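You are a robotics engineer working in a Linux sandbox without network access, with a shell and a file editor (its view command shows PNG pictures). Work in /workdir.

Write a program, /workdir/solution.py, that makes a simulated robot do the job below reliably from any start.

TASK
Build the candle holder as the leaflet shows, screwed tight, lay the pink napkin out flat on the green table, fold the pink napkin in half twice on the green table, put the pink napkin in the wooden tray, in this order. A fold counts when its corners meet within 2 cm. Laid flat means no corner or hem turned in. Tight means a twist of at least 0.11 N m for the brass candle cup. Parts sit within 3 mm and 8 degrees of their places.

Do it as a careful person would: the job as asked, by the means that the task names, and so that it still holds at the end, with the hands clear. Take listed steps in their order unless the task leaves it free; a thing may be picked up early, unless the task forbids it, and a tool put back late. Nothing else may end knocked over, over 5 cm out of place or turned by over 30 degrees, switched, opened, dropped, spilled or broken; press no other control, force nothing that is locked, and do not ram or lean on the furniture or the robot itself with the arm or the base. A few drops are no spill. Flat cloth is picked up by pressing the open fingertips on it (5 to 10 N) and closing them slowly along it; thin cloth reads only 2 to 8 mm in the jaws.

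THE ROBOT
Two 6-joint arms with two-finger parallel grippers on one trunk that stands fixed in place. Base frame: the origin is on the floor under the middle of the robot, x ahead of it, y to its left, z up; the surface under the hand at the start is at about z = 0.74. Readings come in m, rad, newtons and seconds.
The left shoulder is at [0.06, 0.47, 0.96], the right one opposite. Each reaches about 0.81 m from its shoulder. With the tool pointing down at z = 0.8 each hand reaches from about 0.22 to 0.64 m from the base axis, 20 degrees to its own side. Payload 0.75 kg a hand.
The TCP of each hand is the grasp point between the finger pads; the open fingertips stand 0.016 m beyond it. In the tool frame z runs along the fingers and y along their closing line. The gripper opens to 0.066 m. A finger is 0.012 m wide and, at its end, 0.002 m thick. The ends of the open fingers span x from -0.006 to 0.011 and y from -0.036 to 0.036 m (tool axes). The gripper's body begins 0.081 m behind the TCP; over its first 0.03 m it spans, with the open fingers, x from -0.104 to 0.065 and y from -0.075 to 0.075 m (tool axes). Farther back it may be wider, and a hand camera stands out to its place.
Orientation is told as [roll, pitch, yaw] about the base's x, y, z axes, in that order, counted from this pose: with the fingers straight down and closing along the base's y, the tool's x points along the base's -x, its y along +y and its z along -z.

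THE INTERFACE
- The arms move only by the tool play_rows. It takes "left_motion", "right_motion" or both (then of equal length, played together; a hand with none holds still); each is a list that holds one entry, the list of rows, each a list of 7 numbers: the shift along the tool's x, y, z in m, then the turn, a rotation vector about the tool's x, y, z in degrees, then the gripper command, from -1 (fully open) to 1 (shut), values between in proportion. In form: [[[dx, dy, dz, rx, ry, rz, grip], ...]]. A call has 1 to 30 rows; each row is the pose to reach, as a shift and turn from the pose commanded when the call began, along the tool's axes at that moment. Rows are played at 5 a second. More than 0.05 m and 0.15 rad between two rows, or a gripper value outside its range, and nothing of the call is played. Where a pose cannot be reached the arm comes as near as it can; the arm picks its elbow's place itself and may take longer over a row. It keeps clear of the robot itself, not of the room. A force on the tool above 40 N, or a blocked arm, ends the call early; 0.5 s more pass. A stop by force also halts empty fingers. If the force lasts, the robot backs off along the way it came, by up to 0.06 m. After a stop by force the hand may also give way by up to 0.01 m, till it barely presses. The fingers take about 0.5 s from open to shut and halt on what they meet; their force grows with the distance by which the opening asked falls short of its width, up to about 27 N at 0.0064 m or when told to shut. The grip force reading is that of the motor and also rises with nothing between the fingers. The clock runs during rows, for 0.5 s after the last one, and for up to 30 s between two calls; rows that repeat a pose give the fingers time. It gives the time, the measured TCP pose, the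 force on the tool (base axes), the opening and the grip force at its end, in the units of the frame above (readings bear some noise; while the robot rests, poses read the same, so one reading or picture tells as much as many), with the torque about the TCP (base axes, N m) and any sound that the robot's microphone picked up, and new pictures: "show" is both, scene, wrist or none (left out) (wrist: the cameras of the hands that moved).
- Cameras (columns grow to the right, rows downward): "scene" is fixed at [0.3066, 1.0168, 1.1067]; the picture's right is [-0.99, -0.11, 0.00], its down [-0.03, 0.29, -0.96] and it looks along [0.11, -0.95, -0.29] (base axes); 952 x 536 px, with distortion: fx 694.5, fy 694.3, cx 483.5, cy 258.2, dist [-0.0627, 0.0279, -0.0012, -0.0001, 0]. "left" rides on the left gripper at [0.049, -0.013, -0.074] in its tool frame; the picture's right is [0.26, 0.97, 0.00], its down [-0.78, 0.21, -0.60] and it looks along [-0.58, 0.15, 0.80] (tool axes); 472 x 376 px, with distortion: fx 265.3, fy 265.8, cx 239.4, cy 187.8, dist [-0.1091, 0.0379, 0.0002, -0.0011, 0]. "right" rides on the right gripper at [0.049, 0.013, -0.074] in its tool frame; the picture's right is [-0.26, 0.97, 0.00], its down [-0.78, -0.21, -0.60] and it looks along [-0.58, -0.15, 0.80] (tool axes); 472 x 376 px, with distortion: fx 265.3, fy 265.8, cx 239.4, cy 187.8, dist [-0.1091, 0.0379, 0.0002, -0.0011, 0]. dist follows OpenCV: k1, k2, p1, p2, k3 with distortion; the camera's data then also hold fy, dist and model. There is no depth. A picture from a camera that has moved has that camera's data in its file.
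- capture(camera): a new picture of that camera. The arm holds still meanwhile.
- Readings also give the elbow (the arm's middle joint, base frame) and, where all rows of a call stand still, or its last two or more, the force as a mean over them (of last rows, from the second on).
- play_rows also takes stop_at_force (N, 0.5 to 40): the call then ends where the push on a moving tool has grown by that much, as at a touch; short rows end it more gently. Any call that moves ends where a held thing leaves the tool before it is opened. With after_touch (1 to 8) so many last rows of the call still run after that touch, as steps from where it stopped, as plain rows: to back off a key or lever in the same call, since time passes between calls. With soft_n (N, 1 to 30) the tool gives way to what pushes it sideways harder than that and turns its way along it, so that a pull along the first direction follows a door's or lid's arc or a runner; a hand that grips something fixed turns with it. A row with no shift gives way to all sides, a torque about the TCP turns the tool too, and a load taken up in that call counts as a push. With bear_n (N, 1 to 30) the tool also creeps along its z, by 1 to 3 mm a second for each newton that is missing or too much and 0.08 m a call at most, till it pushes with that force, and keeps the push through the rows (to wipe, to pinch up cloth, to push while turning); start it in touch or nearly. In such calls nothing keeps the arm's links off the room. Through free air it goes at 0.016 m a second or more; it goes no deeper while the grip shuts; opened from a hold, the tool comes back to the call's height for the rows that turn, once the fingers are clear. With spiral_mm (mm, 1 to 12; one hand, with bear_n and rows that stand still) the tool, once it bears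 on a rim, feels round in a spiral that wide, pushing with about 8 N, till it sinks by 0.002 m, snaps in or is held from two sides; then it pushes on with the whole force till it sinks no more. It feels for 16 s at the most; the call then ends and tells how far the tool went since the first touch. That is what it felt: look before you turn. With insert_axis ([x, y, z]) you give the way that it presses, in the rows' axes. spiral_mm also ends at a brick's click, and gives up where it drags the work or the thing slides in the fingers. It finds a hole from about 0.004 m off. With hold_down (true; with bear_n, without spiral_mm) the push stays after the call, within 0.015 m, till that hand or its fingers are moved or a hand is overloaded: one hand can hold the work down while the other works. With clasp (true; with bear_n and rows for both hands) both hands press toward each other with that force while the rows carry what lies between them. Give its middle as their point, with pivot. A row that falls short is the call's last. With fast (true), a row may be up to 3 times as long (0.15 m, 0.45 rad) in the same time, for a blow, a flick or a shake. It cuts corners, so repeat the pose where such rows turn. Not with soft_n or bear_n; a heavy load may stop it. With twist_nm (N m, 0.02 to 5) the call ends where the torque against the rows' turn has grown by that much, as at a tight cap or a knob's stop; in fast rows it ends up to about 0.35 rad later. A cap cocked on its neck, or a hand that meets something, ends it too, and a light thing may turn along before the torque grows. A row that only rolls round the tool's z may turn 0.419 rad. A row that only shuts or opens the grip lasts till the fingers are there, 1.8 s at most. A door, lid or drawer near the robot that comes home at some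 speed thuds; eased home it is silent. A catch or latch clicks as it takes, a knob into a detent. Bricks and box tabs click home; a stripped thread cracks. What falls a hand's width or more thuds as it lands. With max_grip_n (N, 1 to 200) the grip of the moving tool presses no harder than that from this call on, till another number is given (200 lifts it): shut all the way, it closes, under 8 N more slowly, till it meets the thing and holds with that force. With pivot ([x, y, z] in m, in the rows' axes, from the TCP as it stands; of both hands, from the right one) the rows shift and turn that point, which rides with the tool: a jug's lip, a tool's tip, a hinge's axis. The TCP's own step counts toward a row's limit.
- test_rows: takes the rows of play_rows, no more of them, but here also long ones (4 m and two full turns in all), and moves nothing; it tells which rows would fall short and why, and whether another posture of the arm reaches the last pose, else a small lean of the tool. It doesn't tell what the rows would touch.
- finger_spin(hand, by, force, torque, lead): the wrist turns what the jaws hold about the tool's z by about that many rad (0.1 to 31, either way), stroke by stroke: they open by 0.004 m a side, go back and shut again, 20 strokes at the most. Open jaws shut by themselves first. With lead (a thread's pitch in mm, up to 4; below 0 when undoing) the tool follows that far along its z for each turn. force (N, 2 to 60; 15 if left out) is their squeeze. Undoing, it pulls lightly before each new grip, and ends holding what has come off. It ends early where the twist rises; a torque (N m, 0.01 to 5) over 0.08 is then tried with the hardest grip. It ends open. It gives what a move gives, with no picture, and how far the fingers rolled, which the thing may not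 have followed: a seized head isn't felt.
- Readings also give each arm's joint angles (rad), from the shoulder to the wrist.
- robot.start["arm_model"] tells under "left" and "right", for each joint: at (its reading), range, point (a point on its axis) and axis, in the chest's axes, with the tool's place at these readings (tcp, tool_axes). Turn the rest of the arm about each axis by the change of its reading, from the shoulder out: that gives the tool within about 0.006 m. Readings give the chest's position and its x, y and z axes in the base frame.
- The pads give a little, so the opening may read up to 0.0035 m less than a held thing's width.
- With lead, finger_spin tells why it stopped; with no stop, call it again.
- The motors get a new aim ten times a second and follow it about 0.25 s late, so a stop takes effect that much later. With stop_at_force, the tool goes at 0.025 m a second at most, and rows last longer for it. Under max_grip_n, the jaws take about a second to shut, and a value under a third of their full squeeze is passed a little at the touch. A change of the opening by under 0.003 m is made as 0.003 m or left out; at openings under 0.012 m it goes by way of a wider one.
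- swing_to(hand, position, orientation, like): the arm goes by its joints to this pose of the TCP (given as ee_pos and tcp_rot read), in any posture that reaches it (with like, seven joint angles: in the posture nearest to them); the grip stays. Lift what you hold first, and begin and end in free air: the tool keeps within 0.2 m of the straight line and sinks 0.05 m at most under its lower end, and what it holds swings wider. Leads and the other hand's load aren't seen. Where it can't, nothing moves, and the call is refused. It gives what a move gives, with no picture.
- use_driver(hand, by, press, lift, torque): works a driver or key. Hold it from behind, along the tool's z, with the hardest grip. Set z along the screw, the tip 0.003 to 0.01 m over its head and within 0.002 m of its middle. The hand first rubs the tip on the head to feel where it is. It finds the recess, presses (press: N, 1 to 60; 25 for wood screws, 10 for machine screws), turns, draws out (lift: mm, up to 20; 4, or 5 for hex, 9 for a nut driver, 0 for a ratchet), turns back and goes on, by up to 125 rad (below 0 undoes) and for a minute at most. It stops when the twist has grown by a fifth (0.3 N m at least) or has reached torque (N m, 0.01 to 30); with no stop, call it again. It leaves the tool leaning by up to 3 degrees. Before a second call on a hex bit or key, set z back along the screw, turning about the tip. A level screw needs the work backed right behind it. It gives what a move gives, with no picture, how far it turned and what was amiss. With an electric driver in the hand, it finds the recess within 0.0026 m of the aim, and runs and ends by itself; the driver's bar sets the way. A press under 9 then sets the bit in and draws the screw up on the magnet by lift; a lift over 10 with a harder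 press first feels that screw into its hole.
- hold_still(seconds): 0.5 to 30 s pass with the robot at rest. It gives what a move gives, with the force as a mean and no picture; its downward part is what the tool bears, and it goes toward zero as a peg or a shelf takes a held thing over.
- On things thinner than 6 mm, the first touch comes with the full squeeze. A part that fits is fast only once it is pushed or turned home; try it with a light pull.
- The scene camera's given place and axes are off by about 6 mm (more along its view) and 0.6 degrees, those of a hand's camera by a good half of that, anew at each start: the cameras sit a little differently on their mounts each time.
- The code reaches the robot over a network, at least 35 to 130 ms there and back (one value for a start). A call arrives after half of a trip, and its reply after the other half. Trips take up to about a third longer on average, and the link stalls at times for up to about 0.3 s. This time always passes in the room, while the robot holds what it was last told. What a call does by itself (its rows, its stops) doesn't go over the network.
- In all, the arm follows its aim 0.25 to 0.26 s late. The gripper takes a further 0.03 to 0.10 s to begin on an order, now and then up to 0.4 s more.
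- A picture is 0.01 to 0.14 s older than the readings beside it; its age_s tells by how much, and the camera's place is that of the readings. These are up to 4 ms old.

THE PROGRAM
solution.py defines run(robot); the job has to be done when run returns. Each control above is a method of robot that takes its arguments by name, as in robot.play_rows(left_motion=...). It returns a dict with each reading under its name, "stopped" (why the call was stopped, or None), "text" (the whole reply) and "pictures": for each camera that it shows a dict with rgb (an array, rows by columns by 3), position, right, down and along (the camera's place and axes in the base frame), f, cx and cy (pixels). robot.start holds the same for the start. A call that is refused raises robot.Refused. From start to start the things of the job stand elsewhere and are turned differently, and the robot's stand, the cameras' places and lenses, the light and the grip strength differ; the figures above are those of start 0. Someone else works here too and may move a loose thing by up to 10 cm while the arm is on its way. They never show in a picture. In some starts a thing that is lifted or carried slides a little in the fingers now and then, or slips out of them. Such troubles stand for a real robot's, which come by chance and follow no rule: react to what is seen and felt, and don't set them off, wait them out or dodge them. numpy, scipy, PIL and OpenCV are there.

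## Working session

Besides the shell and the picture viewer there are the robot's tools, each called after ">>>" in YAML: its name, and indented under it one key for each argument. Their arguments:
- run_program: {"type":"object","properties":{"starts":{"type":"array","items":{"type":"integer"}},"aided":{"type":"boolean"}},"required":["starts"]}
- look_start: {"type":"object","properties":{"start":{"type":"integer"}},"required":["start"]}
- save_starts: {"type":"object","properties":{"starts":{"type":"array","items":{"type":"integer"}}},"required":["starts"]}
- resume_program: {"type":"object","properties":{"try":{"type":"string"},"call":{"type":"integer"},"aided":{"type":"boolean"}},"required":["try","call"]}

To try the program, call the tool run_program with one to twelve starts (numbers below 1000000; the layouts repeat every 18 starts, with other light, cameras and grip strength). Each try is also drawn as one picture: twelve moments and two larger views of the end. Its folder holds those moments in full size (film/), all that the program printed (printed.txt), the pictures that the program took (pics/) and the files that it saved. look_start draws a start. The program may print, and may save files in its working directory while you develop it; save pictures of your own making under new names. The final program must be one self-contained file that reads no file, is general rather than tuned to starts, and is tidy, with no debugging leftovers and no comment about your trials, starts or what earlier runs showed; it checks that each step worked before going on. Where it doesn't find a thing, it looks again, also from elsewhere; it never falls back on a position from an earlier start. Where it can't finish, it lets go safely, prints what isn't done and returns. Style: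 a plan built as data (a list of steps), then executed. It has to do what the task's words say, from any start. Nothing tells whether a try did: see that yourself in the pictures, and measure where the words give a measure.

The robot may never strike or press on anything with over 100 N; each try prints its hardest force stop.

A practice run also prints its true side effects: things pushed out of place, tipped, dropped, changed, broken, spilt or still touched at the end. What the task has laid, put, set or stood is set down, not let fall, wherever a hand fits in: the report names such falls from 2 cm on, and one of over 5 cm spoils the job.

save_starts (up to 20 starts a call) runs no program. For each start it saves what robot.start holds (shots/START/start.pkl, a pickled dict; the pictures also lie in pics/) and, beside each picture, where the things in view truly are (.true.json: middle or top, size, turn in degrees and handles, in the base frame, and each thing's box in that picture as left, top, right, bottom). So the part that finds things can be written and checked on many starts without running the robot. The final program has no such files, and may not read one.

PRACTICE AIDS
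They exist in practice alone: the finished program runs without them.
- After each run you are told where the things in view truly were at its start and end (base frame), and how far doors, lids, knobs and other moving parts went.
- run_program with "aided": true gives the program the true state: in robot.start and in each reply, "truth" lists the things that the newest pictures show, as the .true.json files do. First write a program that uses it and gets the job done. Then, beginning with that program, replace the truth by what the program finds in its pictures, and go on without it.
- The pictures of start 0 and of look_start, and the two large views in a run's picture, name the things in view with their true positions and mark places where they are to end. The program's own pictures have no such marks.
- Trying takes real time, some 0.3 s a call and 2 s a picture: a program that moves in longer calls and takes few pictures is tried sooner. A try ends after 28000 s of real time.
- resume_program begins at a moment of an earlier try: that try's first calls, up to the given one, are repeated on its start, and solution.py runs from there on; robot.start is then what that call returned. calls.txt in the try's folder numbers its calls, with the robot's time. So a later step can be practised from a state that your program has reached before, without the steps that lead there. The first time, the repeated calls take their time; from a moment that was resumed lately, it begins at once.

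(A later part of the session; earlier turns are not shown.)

```bash
cd /workdir; wc -l src/*; cat src/65_napkin.py
```

```text
   149 src/10_geometry.py
   396 src/20_robot.py
    80 src/25_planning.py
   240 src/30_calibration.py
    91 src/40_seeing.py
   255 src/50_parts_seeing.py
   455 src/55_holder.py
   207 src/60_napkin_seeing.py
   550 src/65_napkin.py
    58 src/80_plan.py
  2481 total
# --------------------------------------------------------------------------------------------
# Laying out, folding and putting away the napkin
# --------------------------------------------------------------------------------------------

NEAR, FAR = -1, 1       # the hem by which the napkin is swept out
HEM_SPAN = 0.204        # of the hands as they hold a hem taut
HEM_DROP = 0.3          # how far the napkin then hangs down, about
RUN_UP = {NEAR: 0.235, FAR: 0.21}       # how far behind the middle of its site it hangs
FARTHEST = 0.718        # that the hands can hold it from the robot
FOLD_DROP = 0.142       # and how far it hangs from a crease
CREASE_SPAN = 0.286     # of the hands as they pinch the first crease
SHORT_SPAN = 0.118      # and the second
TRAIL = 0.11            # the folded napkin follows a hand like a rod of this length
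TAUT = 0.012            # they draw a crease out by this much
EMPTY = 0.0008          # shut fingers read less than this if they hold no cloth
DOUBLED = 0.0026        # more than this on a ridge of two layers
BUNCH = 0.007           # and more than this if a crease stands crosswise between them


def drawn_back(arm, pose, height, way):
    """A pose raised, and moved toward the arm's shoulder but not over the stand."""
    pos = pose[0] + np.r_[-way * toward(arm.bearing(pose[0])), height]
    return np.maximum(pos, [min(pose[0][0], 0.26), -np.inf, -np.inf]), pose[1]


def square(centre, angle):
    """The corners of the napkin lying flat, in the order of Napkin.quad."""
    return centre + SIDE / 2 * np.array([(-1, 1), (-1, -1), (1, -1), (1, 1)]) @ turn(UP * angle)[:2, :2].T


class Folder:
    """Both hands' work on the napkin."""

    def __init__(self, body, room, views):
        self.body, self.room = body, room
        self.napkin = Napkin(views, room.map.outline(grown(room.map.anywhere(is_pink) & ~room.map.anywhere(is_table), 2)).mean(0), 0.18)
        self.swept = [FAR, FAR]         # the sides to which it has been swept out; a new sweep is best made to the other
        self.closed = None      # the heading from its middle to its closed corner, once it is folded twice
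        self.site = None        # the centre and heading of the square where it is laid out

    @property
    def leeway(self):
        """How much more is put down to the cameras' errors, the more often the napkin has been swept out."""
        return np.clip(0.0007 * (len(self.swept) - 5), 0, 0.007)

    # Seeing

    def look(self, centre=None):
        """See the napkin anew from both sides, and from more places until it shows whole."""
        body, centre, views, napkin = self.body, self.napkin.centre if centre is None else centre, [], None
        for back, yaw, lean, aside in ((0.04, 1.8, 0.3, 0), (0.16, 1.2, -0.15, 0), (0.04, 1.8, 0.3, -0.2), (0.04, 1.8, 0.3, 0.2)):
            x, y = np.clip(centre + [0, aside], (0.39, -0.12), (0.5, 0.12))
            body.travel({arm: (at((x - back, y + 0.24 * arm.side), 0.31), attitude(-yaw * arm.side, lean)) for arm in body.arms}, grip=-1)
            views += [body.view(arm) for arm in body.arms]
            try:
                napkin = Napkin(views, centre)
            except Again:
                centre = np.array([x, y])
                continue
            centre = napkin.centre
            if napkin.whole:
                break
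        if not napkin:
            raise Failed("the napkin is not to be seen")
        self.napkin = napkin
        dev_look(self)
        return napkin

    def look_at_tray(self):
        """Views of the tray from two sides."""
        arm, centre, views = self.body.right, self.room.tray[0] if self.room.tray else np.array([0.48, -0.33]), []
        for yaw in (0.9, -0.6):
            self.body.travel({arm: arm.reaching(at(centre - 0.08 * toward(yaw), 0.26), attitude(yaw, -0.2))}, grip=-1)
            views.append(self.body.view(arm))
        return views, centre

    def find_tray(self):
        tray = find_tray(*self.look_at_tray())
        say("W tray", tray, self.room.tray, self.body.robot.truth.get("wooden tray", {}).get("centre"))
        self.room.tray = tray or self.room.tray
        if not self.room.tray:
            raise Again("the tray is not to be seen")

    # Planning

    def plan(self, stations, stiffness=0.3):
        """The cost and the poses for these stations, clear of all that stands on the table."""
        boxes = [Box(box.middle, box.axes, box.half + 0.008) for box in self.room.boxes()]
        return plan_hands(stations, [TABLE] + boxes, stiffness)

    def sites(self, half, run_up, easiest, work):
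        """Centres and headings where a rectangle has room and the hands can do their work, the best first.

        The run-up lies beyond its side along the heading. The search starts from the sites that suit the
        arms best, each as x, y and heading. For a site, work gives the lists of stations that must be in reach.
        """
        ranked = []
        for (x, y, angle), dx, dy, swing in itertools.product(easiest, range(-2, 8), range(-5, 9), range(-2, 3)):
            site = np.array([x + 0.0125 * dx, y + 0.016 * dy]), angle + 0.1 * swing
            room, edge = self.room.clearance(*site, half)
            if room > 0.004 and edge > 0.015:
                beyond = self.room.clearance(site[0] + toward(site[1]) * half[0], site[1], (run_up, half[1] - 0.02))[0]
                tight = max(0.035 - room, 0) + max(0.03 - edge, 0) + 0.3 * max(0.01 - beyond, 0)
                ranked.append((tight + 0.007 * norm([dx, dy, swing]), site))
        for _, site in sorted(ranked, key=lambda entry: entry[0])[:250]:
            if all(self.plan(job[::-1])[1] for job in work(site)):
                yield site

    def hem_stations(self, site, hem, span):
        """For the hands that hold a hem: to let the napkin hang, trail it over the site and spread the hem."""
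        centre, angle = site
        back = -min(RUN_UP[hem], FARTHEST - centre[0])
        steps = [(back, HEM_DROP + 0.02, 0, 0.6), (back, HEM_DROP, 0, 0.6), (back + 0.03, HEM_DROP - 0.035, 0, 0.6),
                 (back + 0.1, HEM_DROP - 0.075, 0, 0.6), (0.01, 0.12, 0, 0.3), (0.12, 0.02, 0, 0),
                 (0.123, 0.001, -0.026, 0), (0.157, 0.001, HEM_GAP + 0.041, 0)]
        return [in_line(self.body.arms, centre + toward(angle) * hem * way, across(toward(angle)), max(span + wider, 0.175),
                        height, angle + math.pi / 2, 0, slack) for way, height, wider, slack in steps]

    def corner_stations(self, corners, diagonal):
        """For shut fingers just inside the ends of one diagonal, of corners in the order of Napkin.quad."""
        left, right = corners[[0, 2] if diagonal else [3, 1]]
        return in_line(self.body.arms, (left + right) / 2, unit(left - right), norm(left - right) - 0.03, 0.001, math.pi / 2, 0, 0.6)

    def crease_stations(self, site, span, steps):
        """For the hands that hold a crease across a site's heading."""
        centre, angle = site
        arms = self.body.arms if span > 0.05 else [self.body.left]
        return [in_line(arms, centre + toward(angle) * way, across(toward(angle)), span * (span > 0.05), height, angle, tilt, slack)
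                for way, height, tilt, slack in steps]

    def lifting(self, site, span):
        """Stations to take a crease and lift it."""
        return (self.crease_stations(site, span, [(0, 0.001, 0, 0)])
                + self.crease_stations(site, span + TAUT, [(0, FOLD_DROP + 0.03, 0, 0.9)]))

    def laying(self, site, span, tilt):
        """Stations to trail the hanging halves over a site and lay their crease along its side.

        The less the layers bend at the tilted fingers, the less they shift against each other.
        """
        stations = self.crease_stations(site, span + TAUT, [(0.13, FOLD_DROP + 0.028, 0, 0.9), (0.125, FOLD_DROP + 0.01, tilt / 2, 0.9),
                                                            (0.035, FOLD_DROP - 0.035, tilt, 0.9), (-0.055, 0.04 * tilt, tilt, tilt - 0.2)])
        stations[-1][self.body.left].slack = 0.15
        return stations

    # Moving

    def onto_line(self, arm, pose):
        """The pose just below an arm's hand, shifted so that the nearest white line runs midway between its fingers."""
        way = unit(pose[1][:2, 1])
        offset = line_offset(self.body.view(arm), (pose[0] + TIP * pose[1][:, 2])[:2], way)
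        say("W line", arm.name, (offset * way).round(4))
        return pose[0] + np.r_[offset * way, 0], pose[1]

    def come_down(self, poses, gap, press, astride=False):
        """Bring the fingertips down on the cloth from above, astride a white line if asked, and press; an idle hand is parked."""
        body = self.body
        body.travel({arm: drawn_back(arm, poses[arm], 0.16, 0.07) if arm in poses else park_pose(arm) for arm in body.arms},
                    grip=grip_for(gap), max_grip_n=200)
        body.move({arm: [drawn_back(arm, pose, 0.14, 0.02), raised(pose, 0.025)] for arm, pose in poses.items()})
        if astride:
            poses.update({arm: self.onto_line(arm, pose) for arm, pose in poses.items()})
        goals, astray = dict(poses), list(poses)
        for _ in range(4 if astride else 1):
            for arm in astray if _ else ():
                poses[arm] = poses[arm][0] + (goals[arm][0] - arm.pos) * [0.8, 0.8, 0], poses[arm][1]
            body.move({arm: [raised(poses[arm], 0.008)] for arm in astray}, speed=0.05)
            if body.follow({arm: [raised(poses[arm], 0.003)] + [poses[arm]] * 3 for arm in astray}, press=[0, 0, press / 2, press]):
                self.rise(poses)
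                raise Again("a hand has come down on something")
            astray = [arm for arm in astray if abs((goals[arm][0] - arm.pos) @ arm.rot[:, 1]) > 0.0018]
            if astride: say("W e", [(1000 * (arm.pos - goals[arm][0]) @ arm.rot).round(1) for arm in poses])
            if not astray:
                break

    def rise(self, arms):
        """Lift the hands off the cloth and apart."""
        self.body.move({arm: [raised(arm.pose, 0.05)] for arm in arms}, speed=0.1)
        self.body.move({arm: [drawn_back(arm, arm.pose, 0.09, 0.02), drawn_back(arm, arm.pose, 0.11, 0.07)] for arm in arms})

    def gather(self, poses, wide, narrow, press, squeeze):
        """Close the pressing fingers slowly. Where the robot stops because the cloth slips, press anew and go on."""
        for _ in range(4):
            widths = np.linspace(wide, narrow, math.ceil((wide - narrow) / 0.0041) + 1)[1:]
            stopped = self.body.still(poses, [grip_for(width) for width in widths], max_grip_n=squeeze)
            wide = max(arm.width for arm in poses)
            if not stopped or wide < narrow + 0.003:
                return
            say("W regather", wide)
            self.body.follow({arm: [pose] * 2 for arm, pose in poses.items()}, grip=grip_for(wide), press=[press / 2, press])

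    def pinch(self, poses, gap, press, deep=False, astride=False):
        """Pinch up the cloth under the fingertips, and make sure that each hand has it.

        For a deep pinch the fingers stop pressing before they shut, so that they also get the layer beneath.
        They squeeze hard only on what is thin, since a bunch would tangle.
        """
        body = self.body
        self.come_down(poses, gap, press, astride)
        f = [round(arm.force[2]) for arm in poses]
        self.gather(poses, gap, 0.014, press, 12 if deep else 200)
        w0 = [arm.width for arm in poses]
        if not deep:
            body.still(poses, [1, 1, 1], max_grip_n=10)
        body.follow({arm: [pose, pose, raised(pose, 0.002), raised(pose, 0.004)] for arm, pose in poses.items()}, press=[press / 2, press / 4, 0, 0])
        if deep:
            body.still(poses, [1, 1, 1], max_grip_n=4)
        w1 = [arm.width for arm in poses]
        body.still(poses, [1, 1], max_grip_n=200 if max(arm.width for arm in poses) < BUNCH else 10)
        say("W pinch", f, w0, w1, [arm.width for arm in poses])
        if min(arm.width for arm in poses) < EMPTY:
            self.unpinch(poses, gap)
            raise Again("the fingers have not got the napkin")

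    def unpinch(self, poses, gap):
        """Open the fingers on the table, so that they spread again what they have gathered."""
        self.body.follow({arm: [pose] * 2 for arm, pose in poses.items()}, press=[2, 4])
        self.body.still(poses, [grip_for(width) for width in np.linspace(0.014, gap + 0.004, 8)], max_grip_n=200)
        self.rise(poses)

    def carry(self, path, speed, rest=0):
        """Carry the cloth through a list of {arm: pose}. Tells whether each hand still has it."""
        if self.body.move(legs(path), speed=speed, rest=rest):
            self.body.move(legs(path[-1:]), speed=speed)
        say("W carried", [arm.width for arm in path[0]], dev_corners(self.body))
        return min(arm.width for arm in path[0]) > EMPTY

    def release(self, arms, shift):
        self.body.still(arms, [grip_for(0.015), grip_for(0.025)], max_grip_n=200)
        self.body.move({arm: [(arm.pos + np.r_[shift, 0.004], arm.rot)] for arm in arms}, speed=0.06)
        self.rise(arms)

    def drag(self, start, end, gap=0, press=2.5, speed=0.06):
        """Press the fingers on the cloth and slide it over the table."""
        self.come_down(start, gap, press)
        say("W down", [(1000 * (arm.pos - pose[0])).round() for arm, pose in start.items()], [arm.force.round() for arm in start])
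        for _ in range(3):
            self.body.move(legs([end]), speed=speed, press=press)
            say("W slid", [(1000 * (arm.pos - pose[0])).round() for arm, pose in end.items()], [arm.force.round() for arm in start])
            if max(norm((pose[0] - arm.pos)[:2]) for arm, pose in end.items()) < 0.004:
                break
        self.rise(end)

    def tug(self, places, shift):
        """Slide the napkin with one hand, by the first of these places where a hand can do that."""
        for xy in places:
            poses = min((self.plan([{arm: Station(at(xy + share * shift, 0.001), math.pi / 2, 0, 0.6)} for share in (0, 1)])
                         for arm in self.body.arms), key=lambda plan: plan[0])[1]
            if poses:
                say("W tug", xy, shift)
                return self.drag(*poses)
        raise Failed("the napkin is out of reach")

    # Steps

    def uncover(self):
        """Pull the napkin off any part that lies under it."""
        for part in PARTS:
            xy = self.room.places[part]
            for _ in range(3):
                cloth = self.napkin.map.xy[self.napkin.map.anywhere(is_pink) & grown(self.napkin.mask, -5)]
                far = np.linalg.norm(cloth - xy, axis=1)
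< truncated lines 275-310 >
...ces, askew)}]
            if any(self.room.floor_at(xy, level + own) != 0 for xy, own in zip(places, askew)) or not self.plan(stations)[1]:
                continue
            span = np.clip(min((last - first) * napkin.map.step + 0.013, SIDE) - margins.sum() - HEM_GAP, 0.175, HEM_SPAN)
            start, end = middle - 0.015 * hem * toward(angle + turned), (middle + centre - 0.21 * way * toward(angle)) / 2
            for share, slack in ((0, 0.45), (0.5, 0.6), (1, 0.6)):
                wide = span + (1 - share) * min(norm(chord) + 0.02 - span, 0)
                stations.append(in_line(arms, start + share * (end - start), toward(level + (1 - share) * turned), wide, 0.07 + 0.2 * share, 0, 0, slack))
                for arm, own in zip(arms, askew):
                    stations[-1][arm].closing = level + (1 - share) * (own + turned) / 2
            poses = self.plan(stations + self.hem_stations(self.site, way, span))[1]
            if poses:
                say("W sweep", hem, last - first, swing, round(turned, 2), round(-cost, 2), (1000 * margins).round().astype(int).tolist(), *places, "over" * over)
                for arm, own in zip(arms, askew):      # a leaning hand holds the pinched ridge up or down
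                    ridge = poses[0][arm][1].T @ np.r_[across(hem * toward(level + own)), 0]
                    for held in poses[-7:-4]:
                        held[arm] = raised(held[arm], -0.032 * (held[arm][1] @ ridge)[2])
                return way, poses
        return None

    def stretch(self, hem, first, last):
        """Draw the ends of a hem apart and more nearly abreast, so that both hands can take it."""
        left, right = self.napkin.spots(first, last, hem)[1]
        middle, line = (left + right) / 2, unit(left - right)
        for share in (0.5, 0):
            turned = heading(line) + share * wrap(self.site[1] + math.pi / 2 - heading(line))
            ends = [(middle, line, norm(left - right)), (middle - 0.025 * hem * across(line), toward(turned), 0.225)]
            if poses := self.plan([in_line(self.body.arms, *end, 0.001, math.pi / 2, 0, 0.6) for end in ends])[1]:
                say("W stretch", left, right, share)
                return self.drag(*poses)

    def stroke(self, xy, way):
        """Hold the napkin down with one finger, and stroke it out this way past a place with the other."""
        for swing in (0, -0.3, 0.3):
            line = toward(heading(way) + swing)
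            poses = min((self.plan([{arm: Station(at(xy - inset * line, 0.001), heading(line))} for inset in (0.044, 0.013)], 20)
                         for arm in self.body.arms), key=lambda plan: plan[0])[1]
            if poses:
                say("W stroke", xy, way, swing)
                start, end = poses
                self.come_down(start, 0.004, 2.5)
                self.body.follow({arm: [between(start[arm], end[arm], k / 8) for k in range(1, 9)] for arm in start},
                                 grip=[grip_for(width) for width in np.linspace(0.012, OPENING, 8)], press=2.5)
                return self.rise(start)

    def sweep(self, hem, poses):
        """Lift the napkin by a hem, trail it over the table, and spread that hem as the fingers open."""
        body, (down, spread) = self.body, poses[-2:]
        self.pinch(poses[0], HEM_GAP, 7)
        self.swept.append(hem)
        self.carry([{arm: raised(pose, 0.025) for arm, pose in poses[0].items()}] + poses[1:-6], 0.15, rest=3)
        self.carry(poses[-6:-2], 0.14)
        self.carry([down], 0.05)
        body.follow({arm: [pose] * 2 for arm, pose in down.items()}, press=[1, 2])
        body.follow({arm: [between(down[arm], spread[arm], k / 8) for k in range(1, 9)] for arm in body.arms},
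                    grip=[grip_for(width) for width in np.minimum(0.014 + 0.0072 * np.arange(8), 0.05)], press=2, max_grip_n=200)
        self.rise(body.arms)

    def square_up(self):
        """Draw the ends of the slacker diagonal out to where they belong."""
        quad, (centre, angle) = self.napkin.quad, self.site
        spokes = quad - quad.mean(0)
        own = heading([dot(spokes, square(0, 0)).sum(), dot(spokes, square(0, math.pi / 2)).sum()])
        diagonal = int(self.napkin.diagonals.argmin() == 0)
        for share in (0.2, 0.6, 1.0):
            site = quad.mean(0) + share * (centre - quad.mean(0)), own + share * (angle - own)
            poses = self.plan([self.corner_stations(corners, diagonal) for corners in (quad, square(*site))])[1]
            if poses and (min(self.room.clearance(*site, (SIDE / 2, SIDE / 2))) > 0.008 or share == 1):
                say("W square", diagonal, share, site)
                return self.drag(*poses)

    def fetch(self):
        """Pinch the napkin with one hand, wherever that can be done, and trail it onto its site."""
        napkin, centre = self.napkin, self.site[0]
        places = napkin.map.xy[::12, ::12][grown(napkin.mask, -20)[::12, ::12]]
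        way = unit(centre - napkin.centre)
        for xy, closing in itertools.product(places[np.argsort(-places @ way)], np.arange(4) * math.pi / 4):
            floor = self.room.floor_at(xy, closing)
            if floor is None:
                continue
            path = [(xy, floor + 0.001, 0), ((xy + centre) / 2, 0.2, 0.9), (centre + 0.04 * way, 0.16, 0.9), (centre + 0.08 * way, 0.015, 0.6)]
            poses = min((self.plan([{arm: Station(at(place, height), closing, 0, slack)} for place, height, slack in path])
                         for arm in self.body.arms), key=lambda plan: plan[0])[1]
            if poses:
                say("W fetch", xy, closing, floor)
                self.pinch(poses[0], HEM_GAP, 8)
                self.carry([{arm: raised(pose, 0.05) for arm, pose in poses[0].items()}] + poses[1:], 0.12)
                return self.release(poses[0], (0, 0))
        raise Failed("the napkin is out of reach")

    def sweep_out(self, side=None):
        """Sweep the napkin out by its likeliest hem; or, given a side, over by the hem that lies there."""
        hems = [hem for hem in self.hems() if side in (None, hem[1])]
        sweep = self.plan_sweep([hem for hem in hems if hem[0] < hems[0][0] + 0.7], bool(side))
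        if hems and not sweep and self.napkin.area < 0.72 * SIDE ** 2:
            self.stretch(*hems[0][1:])
            self.look()
            hems = self.hems()
        sweep = sweep or self.plan_sweep(hems, bool(side))
        if not sweep:
            return self.fetch()
        self.sweep(*sweep)
        if side:
            self.swept.append(sweep[0])

    def smooth(self):
        """Draw the open napkin square and stroke out its worst corner, till it is flat."""
        squarings, strokes = 3, 1
        while self.napkin.is_open() and not self.napkin.is_flat(self.leeway):
            if squarings and self.napkin.missing.max() < 0.0165:
                squarings -= 1
                self.square_up()
            elif strokes:
                squarings, strokes = min(squarings + 1, 2), 0
                self.stroke(*self.napkin.worst_corner())
            else:
                break
            self.look()

    def lay_flat(self):
        """Sweep the napkin out by one hem after another. A corner that stays tucked under is brought on top."""
        self.look()
        tucks = 0
        while len(self.swept) < 40:
            if tucks < 2:
                self.sweep_out()
            else:
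                tucks = 0
                self.sweep_out(FAR if self.napkin.worst_corner()[1] @ toward(self.site[1]) > 0 else NEAR)
            self.look()
            self.smooth()
            if self.napkin.is_flat(self.leeway):
                return
            tucks = (tucks + 1) * self.napkin.is_open()
        raise Failed("the napkin does not come to lie flat")

    def plan_fold(self, start, span, sites, tilt):
        """Poses to pinch a crease across the heading of start, lift it so that the halves hang together, and lay them down.

        They go onto that site where the hands change their lean least; it is returned too.
        """
        plans = []
        for site in itertools.islice(sites, 25):
            midway = (start[0] + site[0] + 0.13 * toward(site[1])) / 2, start[1] + wrap(site[1] - start[1]) / 2
            cost, poses = self.plan(self.lifting(start, span) + self.lifting(midway, span)[1:] + self.laying(site, span, tilt), 60)
            if poses:
                plans.append((cost + 0.005 * len(plans), poses, site))
        if not plans:
            raise Undone("the napkin lies out of reach for folding")
        _, poses, site = min(plans, key=lambda plan: plan[0])
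        say("W fold", start, site, round(span, 3), [[round(math.asin(p[arm][1][2, 0] / math.hypot(p[arm][1][2, 0], p[arm][1][2, 2])), 1) for p in poses] for arm in poses[0]], [round(math.asin(abs(p[1][2, 1])), 2) for p in poses[-1].values()])
        return poses, site

    def fold(self, poses, site, layers):
        """Make a planned fold of one layer or two."""
        arms = list(poses[0])
        self.pinch(poses[0], HEM_GAP, 7, deep=True, astride=True)
        if max(arm.width for arm in arms) > BUNCH or (layers == 2 and arms[0].width < DOUBLED and len(arms) == 2):
            self.unpinch(poses[0], HEM_GAP)
            raise Again("the fingers have not got the crease")
        self.swept += [NEAR, NEAR]
        self.carry(poses[1:-2], 0.12, rest=3)
        self.carry(poses[-2:], 0.1)
        self.release(arms, -0.025 * toward(site[1]))

    def fold_once(self):
        """Fold the far half onto the near one, and lay them aslant, so that both hands reach the next crease."""
        def work(site):
            return ([self.lifting((site[0] + [0.004, stray], site[1] - math.pi / 2), SHORT_SPAN) for stray in (-0.014, 0.014)]
                    + [self.laying(site, CREASE_SPAN, 0.55)])

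        if not self.napkin.is_flat(self.leeway + 0.004):
            raise Undone("the napkin does not lie flat")
        near_left, near_right, far_right, far_left = quad = self.napkin.quad
        line = unit(near_left + far_left - near_right - far_right)
        middle = np.mean(self.napkin.chord(quad.mean(0), line), 0)
        sites = self.sites((SIDE / 4, SIDE / 2), 0.05, [(0.395, 0.07, 0.28)], work)
        poses, site = self.plan_fold((middle, heading(line) - math.pi / 2), CREASE_SPAN, sites, 0.55)
        self.fold(poses, site, 1)
        if not self.look(site[0]).is_folded(SIDE / 2, SIDE):
            raise Undone("the halves of the napkin do not meet")

    def fold_again(self):
        """Fold both layers in half, and lay them with their closed corner in reach of the right hand."""
        v = dev_variant(self.body)
        span, tilt, inset = [(SHORT_SPAN, 0.85, 0.023 + SHORT_SPAN / 2), (0, 1.1, 0.08), (0, 1.1, 0.1)][v]

        def work(site):
            lead = site[1] - 0.75 * math.pi
            return [[{self.body.right: Station(at(site[0] + 0.085 * toward(lead) + 0.008, 0.001), lead + math.pi / 2)}],
                    self.laying(site, span, tilt)][bool(v):]

        napkin = self.napkin
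        if not napkin.is_folded(SIDE / 2, SIDE) or napkin.sizes[0] > napkin.sizes[1]:
            raise Undone("the napkin does not lie folded in half")
        middle = napkin.chord(napkin.centre, toward(napkin.angle))[1] - inset * toward(napkin.angle)
        sites = self.sites((SIDE / 4, SIDE / 4), 0.05, [(0.42, 0.03, -1.95) if v else (0.45, 0.02, -0.8)], work)
        poses, site = self.plan_fold((middle, napkin.angle - math.pi / 2), span, sites, tilt)
        self.fold(poses, site, 2)
        self.closed = site[1] - 0.75 * math.pi
        napkin = self.look(site[0])
        say("W stagger", (1000 * napkin.stagger(self.closed + math.pi)).round())
        if not napkin.is_folded(SIDE / 2, SIDE / 2) or norm(napkin.stagger(self.closed + math.pi)) > 0.016 + self.leeway / 2:
            raise Undone("the corners of the napkin do not meet")
        if v: raise Undone("more samples")

    def plan_carry(self):
        """Poses to draw the folded napkin by its closed corner along a curve and over the rim, till it lies amid the tray."""
        arm, napkin, (centre, angle) = self.body.right, self.napkin, self.room.tray
        lead = self.closed + wrap(4 * (napkin.angle + math.pi / 4 - self.closed)) / 4
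        start = napkin.rim[(napkin.rim @ toward(lead)).argmax()] - 0.028 * toward(lead)
        share, plans = np.linspace(0, 1, 41), []
        for way in np.arange(-2.8, 0.3, 0.2):
            trailing = way
            for _ in range(3):
                end = centre + 0.087 * toward(trailing)
                knots = [start, start + 0.08 * toward(lead), end - 0.2 * toward(way), end]
                curve = sum(math.comb(3, k) * np.outer(share ** k * (1 - share) ** (3 - k), knot) for k, knot in enumerate(knots))
                trailing = lead
                for step in np.diff(curve, axis=0):
                    trailing += step @ across(toward(trailing)) / TRAIL
            askew = abs(wrap(4 * (trailing - angle) + math.pi)) / 4
            headings = np.unwrap([heading(step) for step in np.gradient(curve, axis=0)])
            gone = np.r_[0, np.cumsum(np.linalg.norm(np.diff(curve, axis=0), axis=1))]
            heights = np.minimum(np.minimum(0.001 + 0.8 * gone, 0.08), 0.016 + 0.6 * (gone[-1] - gone))
            path = list(zip(curve, heights, headings))[::4] + [(end, TRAY_FLOOR + 0.002, headings[-1])]
            for swing in (0, -0.4, 0.4, -0.8, 0.8) if askew < 0.33 else ():
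                cost, poses = self.plan([{arm: Station(at(xy, height), turned + swing + math.pi / 2, 0, 0.45 * (height > 0.02))}
                                         for xy, height, turned in path], 3)
                if poses:
                    plans.append((cost + np.abs(np.diff(headings)).sum() + 2 * abs(swing) + 15 * askew ** 2, poses, way, trailing, askew, swing))
        if not plans:
            raise Undone("the folded napkin is out of reach")
        say("W carry kind", round(lead, 2), [np.round([p[0], *p[2:]], 2).tolist() for p in sorted(plans, key=lambda p: p[0])[:2]])
        return min(plans, key=lambda plan: plan[0])[1]

    def put_in_tray(self):
        arm = self.body.right
        if not self.napkin.is_folded(SIDE / 2, SIDE / 2):
            raise Undone("the napkin does not lie folded")
        poses = self.plan_carry()
        self.pinch(poses[0], 0.045, 9)
        self.carry(poses[1:3], 0.1)
        self.carry(poses[3:5], 0.1)
        self.carry(poses[5:-1], 0.1)
        self.body.follow({arm: [poses[-1][arm]] * 2}, press=[1, 2])
        self.body.still([arm], [grip_for(width) for width in np.linspace(0.014, 0.044, 6)], max_grip_n=200)
        self.rise([arm])
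        views, centre = self.look_at_tray()
        self.napkin = Napkin(views, centre)
        tray = find_tray(views, centre, (is_wood, is_cloth))
        say("W in tray", tray, self.room.tray, self.room.within_tray(self.napkin.rim))
        dev_look(self)
```

```bash
cd /workdir; sed -n 272,312p src/65_napkin.py; cat src/60_napkin_seeing.py
```

```text
        """Find the square where the napkin is to be laid out."""
        def work(site):
            return ([self.hem_stations(site, hem, HEM_SPAN) for hem in (NEAR, FAR)]
                    + [[self.corner_stations(square(*site), diagonal)] for diagonal in (0, 1)])

        self.site = next(self.sites((SIDE / 2, SIDE / 2), 0.05, [(0.412, 0, 0)], work), None)
        say("W site", self.site)
        if not self.site:
            raise Failed("there is no room to lay out the napkin")

    def hems(self):
        """What may be hems, the likeliest first: a cost, the way it faces and the steps along the rim to its ends."""
        stale = {hem: 0.6 * (self.swept[-1] == hem) + 3 * (self.swept[-2:] == [hem] * 2) for hem in (NEAR, FAR)}
        return sorted((stale[hem] - score, hem, first, last) for hem in stale
                      for score, first, last in self.napkin.hems(hem * toward(self.site[1])))

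    def plan_sweep(self, hems, over=False):
        """The way and the poses to sweep the napkin out, or over, by the first of these hems that is in reach; or None."""
        arms, napkin, (centre, angle) = self.body.arms, self.napkin, self.site
        level = angle + math.pi / 2
        for (cost, hem, first, last), swing in itertools.product(hems, (0, 0.3, 0.6)):
            margins, places, lines = napkin.spots(first, last, hem)
            middle, chord, way = places.mean(0), places[0] - places[1], -hem if over else hem
            turned = wrap(heading(chord) - level)
            askew = turned + np.array([wrap(heading(hem * line) - heading(chord)) for line in lines])
            askew -= np.clip(askew, -swing, swing)
            stations = [{arm: Station(at(xy, 0.001), level + own) for arm, xy, own in zip(arms, places, askew)}]
            if any(self.room.floor_at(xy, level + own) != 0 for xy, own in zip(places, askew)) or not self.plan(stations)[1]:
                continue
            span = np.clip(min((last - first) * napkin.map.step + 0.013, SIDE) - margins.sum() - HEM_GAP, 0.175, HEM_SPAN)
            start, end = middle - 0.015 * hem * toward(angle + turned), (middle + centre - 0.21 * way * toward(angle)) / 2
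            for share, slack in ((0, 0.45), (0.5, 0.6), (1, 0.6)):
                wide = span + (1 - share) * min(norm(chord) + 0.02 - span, 0)
                stations.append(in_line(arms, start + share * (end - start), toward(level + (1 - share) * turned), wide, 0.07 + 0.2 * share, 0, 0, slack))
                for arm, own in zip(arms, askew):
                    stations[-1][arm].closing = level + (1 - share) * (own + turned) / 2
            poses = self.plan(stations + self.hem_stations(self.site, way, span))[1]
            if poses:
                say("W sweep", hem, last - first, swing, round(turned, 2), round(-cost, 2), (1000 * margins).round().astype(int).tolist(), *places, "over" * over)
                for arm, own in zip(arms, askew):      # a leaning hand holds the pinched ridge up or down
                    ridge = poses[0][arm][1].T @ np.r_[across(hem * toward(level + own)), 0]
# --------------------------------------------------------------------------------------------
# Seeing the napkin
# --------------------------------------------------------------------------------------------

SIDE = 0.32             # of the napkin
CHECK = 0.04            # the spacing of its white lines
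HEM_GAP = 0.05          # of the fingers as they pinch a hem


def line_offset(view, xy, way):
    """How far in this direction from a place the nearest white line across it runs, or 0 if none shows."""
    offsets, along = np.arange(-0.017, 0.0171, 0.0005), np.arange(-0.03, 0.03, 0.001)
    places = xy + offsets[:, None, None] * way + along[:, None] * across(way)
    points = np.dstack([places, np.full(places.shape[:2], TABLE_Z + 0.003)])
    tint = view.sample(view.tint, points)
    good = (view.sample(view.free.astype(np.float32), points) > 0.99) & is_cloth(tint)
    good = good.mean(0) > 0.95
    if good.sum() < 8:
        return 0.0
    red = np.convolve(np.median(tint[:, good, 0], 1), np.ones(9) / 9, "valid")
    return offsets[4 + red.argmin()] if np.median(red) - red.min() > 0.05 else 0.0


class Corner:
    """A corner of the napkin's outline, with the directions of its two sides: the second lies left of the first."""

    def __init__(self, xy, first, second, index):
        self.xy, self.first, self.second, self.index = xy, first, second, index
        self.score = 0.0


class Napkin:
    """The napkin as it lies, from views of the hands' cameras."""

    def __init__(self, views, centre, half=0.3):
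        self.map = top = Map(views, centre, half)
        pink = grown(grown(top.anywhere(is_pink), -2), 9)
        mask = grown(grown(pink & is_cloth(top.tint), 3), -3)
        mask = grown(grown(mask, -2), 2)
        if mask.sum() < 3000:
            raise Again("the napkin is not in view")
        self.rim = top.outline(mask)
        self.mask = np.zeros(mask.shape, np.uint8)
        cv2.fillPoly(self.mask, [np.round((self.rim - top.origin)[:, ::-1] / top.step).astype(np.int32)], 1)
        self.area = self.mask.sum() * top.step ** 2
        self.centre = top.xy[self.mask > 0].mean(0)
        self.whole = top.read(grown(top.known, -3), self.rim).mean() > 0.99
        self.corners = self.find_corners()
        self.quad = self.find_quad()
        self.middle, self.angle, self.sizes = fit_rectangle(self.rim)

    def bend(self, steps):
        """How far the rim turns to the left at each of its places, over this many steps to either side."""
        ahead, behind = np.roll(self.rim, -steps, 0) - self.rim, self.rim - np.roll(self.rim, steps, 0)
        return wrap(np.arctan2(ahead[:, 1], ahead[:, 0]) - np.arctan2(behind[:, 1], behind[:, 0]))

    def find_quad(self):
        """The four places on the rim that span most: near left, near right, far right and far left."""
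        quad = self.rim[(self.rim @ [[-1, -1, 1, 1], [1, -1, -1, 1]]).argmax(0)]
        for k in list(range(4)) * 3:
            quad[k] = self.rim[(self.rim @ across(quad[k - 1] - quad[k - 3])).argmax()]
        return np.roll(quad, -int((quad @ [-1, 1]).argmax()), 0)

    def hems(self, way):
        """The likeliest ends of a hem that faces this way, or of a sound one beside it: a score and two steps along the rim."""
        count = len(self.rim)
        worth, sound = 0.5 * np.clip(self.bend(28), 0, 1.5), np.zeros(count, bool)
        for corner in self.corners:
            worth[corner.index] += 0.1 + corner.score
            sound[corner.index] = corner.score > 0.45
        ends = np.union1d(np.arange(0, count, 14), [corner.index for corner in self.corners]).astype(int)
        first, last = (grid.ravel() for grid in np.meshgrid(ends, ends))
        steps = (last - first) % count
        length, facing = steps * self.map.step, unit(self.rim[last] - self.rim[first]) @ across(way)
        sound = sound[first] & sound[last] & (np.abs(length - SIDE + 0.005) < 0.025)
        score = worth[first] + worth[last] + 2 * facing - 0.5 * ((length - 0.3) / 0.07) ** 2 + 1.8 * sound
        spread = self.area > 0.72 * SIDE ** 2
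        if spread:      # what is turned in comes out best if it trails, so the hem should run between the short sides
            longer = self.sides - (np.roll(self.sides, 1) + np.roll(self.sides, -1)) / 2
            apart = (self.rim[first] + self.rim[last])[:, None] - self.quad - np.roll(self.quad, 1, 0)
            score += np.clip(longer / 0.009, -4, 2.5)[np.linalg.norm(apart, axis=2).argmin(1)]
        order = np.argsort(-score)
        order = order[((length > 0.18) & (length < 0.42) & (facing > np.where(sound | spread, -0.25, 0.3)))[order]][:90]
        return list(zip(score[order], first[order], first[order] + steps[order]))

    def depth(self, xy):
        """How far inside the rim a place lies."""
        return cv2.pointPolygonTest(self.rim.astype(np.float32), tuple(xy), True)

    def spot(self, end, way):
        """Going this way along the rim from a hem's end, the first place where both open fingers stand well on the cloth.

        Returns how far that is, the place, and the rim's direction there.
        """
        for steps in range(31, 56, 3):
            before, here, after = self.rim[(end + way * steps + np.array([-18, 0, 18])) % len(self.rim)]
            line = unit(after - before)
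            place = here + 0.012 * across(line)
            if min(self.depth(place + side * HEM_GAP / 2 * line) for side in (1, -1)) > 0.007:
                break
        return steps * self.map.step, place, line

    def spots(self, first, last, hem):
        """The same for both ends of a hem, that of the left hand first."""
        return [np.array(own) for own in zip(*[self.spot(first, 1), self.spot(last, -1)][::-hem])]

    @property
    def sides(self):
        return np.linalg.norm(self.quad - np.roll(self.quad, 1, 0), axis=1)

    @property
    def diagonals(self):
        return np.linalg.norm(self.quad[:2] - self.quad[2:], axis=1)

    @property
    def missing(self):
        """How far short the outline stays of each place where two of its sides would meet."""
        ends = [int(np.linalg.norm(self.rim - corner, axis=1).argmin()) for corner in self.quad]
        gaps = []
        for end in ends:
            lines = []
            for way in (1, -1):
                points = self.rim[(end + way * np.arange(45, 130)) % len(self.rim)]
                lines.append((points.mean(0), np.linalg.svd(points - points.mean(0), full_matrices=False)[2][0]))
            (a, first), (b, second) = lines
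            meeting = a + first * np.linalg.lstsq(np.c_[first, -second], b - a, rcond=None)[0][0]
            gaps.append(np.linalg.norm(self.rim - meeting, axis=1).min())
        return np.array(gaps)

    def chord(self, xy, way):
        """The ends of the straight cut through the napkin that passes this place in this direction."""
        steps = np.arange(-0.25, 0.25, 0.001)
        places = xy + steps[:, None, None] * way + np.linspace(-0.02, 0.02, 9)[:, None] * across(way)
        inside = steps[self.map.read(self.mask, places).mean(1) > 0.5]
        return xy + inside[0] * way, xy + inside[-1] * way

    def worst_corner(self):
        """The place on the rim where a corner is most likely turned in, and the way outward there."""
        quad, rim = self.quad, self.rim
        sound = [max([corner.score for corner in self.corners if norm(corner.xy - xy) < 0.015], default=0) for xy in quad]
        k = np.argmax(self.missing - 0.012 * np.array(sound) - 0.3 * np.tile(self.diagonals, 2))
        whole = quad[k - 2] + 1.4 * SIDE * unit(quad[k - 1] + quad[k - 3] - 2 * quad[k - 2])
        step = np.linalg.norm(rim - whole, axis=1).argmin()
        return rim[step], across(unit(rim[step - 28] - rim[(step + 28) % len(rim)]))

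    def is_open(self):
        """Whether it is spread out, but for its corners."""
        return self.area > 0.915 * SIDE ** 2 and self.sides.min() > SIDE - 0.055

    def is_flat(self, leeway=0.0):
        """A corner or hem that is turned in would blunt the outline, or shorten a side or a diagonal."""
        return (self.area > 0.955 * SIDE ** 2 and self.missing.max() < 0.0145
                and self.sides.min() > SIDE - 0.02 - leeway and self.diagonals.min() > 1.414 * SIDE - 0.0155 - leeway)

    def is_folded(self, *sizes):
        """Whether it fills a rectangle of about these sizes. Layers that do not meet would cover more."""
        spare = np.sort(self.sizes) - sorted(sizes)
        return -0.015 < spare.min() and spare.max() < 0.021 and abs(self.area - math.prod(sizes)) < 0.0026

    def stagger(self, way):
        """How far the top layer's corner lies inside the outermost layers, at the corner with about this heading.

        Its white lines tell, since they run along its hems and at whole checks from them.
        """
        way += wrap(4 * (self.angle + math.pi / 4 - way)) / 4
        sides = -np.array([toward(way - math.pi / 4), toward(way + math.pi / 4)])
        steps = np.arange(0.015, 0.095, 0.001)
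        places = ((self.rim @ sides.T).min(0) + np.stack(np.meshgrid(steps, steps, indexing="ij"), -1)) @ sides
        white = -np.clip(self.map.read(self.map.tint[..., 0], places), 0.15, 0.55)
        phases = [np.angle(white.mean(axis) @ np.exp(2j * math.pi * steps / CHECK)) for axis in (1, 0)]
        return (np.array(phases) * CHECK / (2 * math.pi) + 0.009) % CHECK - 0.009

    def find_corners(self):
        """The sharp turns of the outline, scored by how much they look like a true corner lying flat."""
        rim, bend, corners = self.rim, self.bend(18), []
        peak = bend >= np.max([np.roll(bend, k) for k in range(-12, 13)], 0)
        for index in np.flatnonzero(peak & (bend > 0.7)):
            lines = []
            for way in (1, -1):
                points = rim[(index + way * np.arange(5, 34)) % len(rim)]
                direction = np.linalg.svd(points - points.mean(0), full_matrices=False)[2][0]
                lines.append((points.mean(0), direction * np.sign(direction @ (points[-1] - points[0]))))
            (a, first), (b, second) = lines
            xy = rim[index]
            if across(first) @ second > 0.6:
                xy = a + first * np.linalg.solve(np.c_[first, -second], b - a)[0]
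            corner = Corner(xy if norm(xy - rim[index]) < 0.01 else rim[index], first, second, index)
            corner.score = self.likeness(corner) * math.exp(-(first @ second / 0.4) ** 2)
            corners.append(corner)
        return sorted(corners, key=lambda corner: -corner.score)

    def likeness(self, corner):
        """How well the white lines near a corner run along both of its sides, as they do at a hem."""
        steps = np.arange(0.002, 0.056, 0.002)
        u, v = np.meshgrid(steps, steps, indexing="ij")
        places = corner.xy + u[..., None] * corner.first + v[..., None] * corner.second
        best = 0.0
        for tint, seen in zip(self.map.tints, self.map.seen):
            white = -np.clip(self.map.read(tint[..., 0], places), 0.15, 0.55)
            if self.map.read(seen, places).mean() < 0.97 or white.std() < 1e-4:
                continue
            lines = [np.exp(-(((steps - shift + CHECK / 2) % CHECK - CHECK / 2) / 0.0035) ** 2)
                     for shift in np.arange(-0.002, 0.008, 0.002)]
            for a in lines:
                for b in lines:
                    best = max(best, np.corrcoef(np.maximum.outer(a, b).ravel(), white.ravel())[0, 1])
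        return best
```

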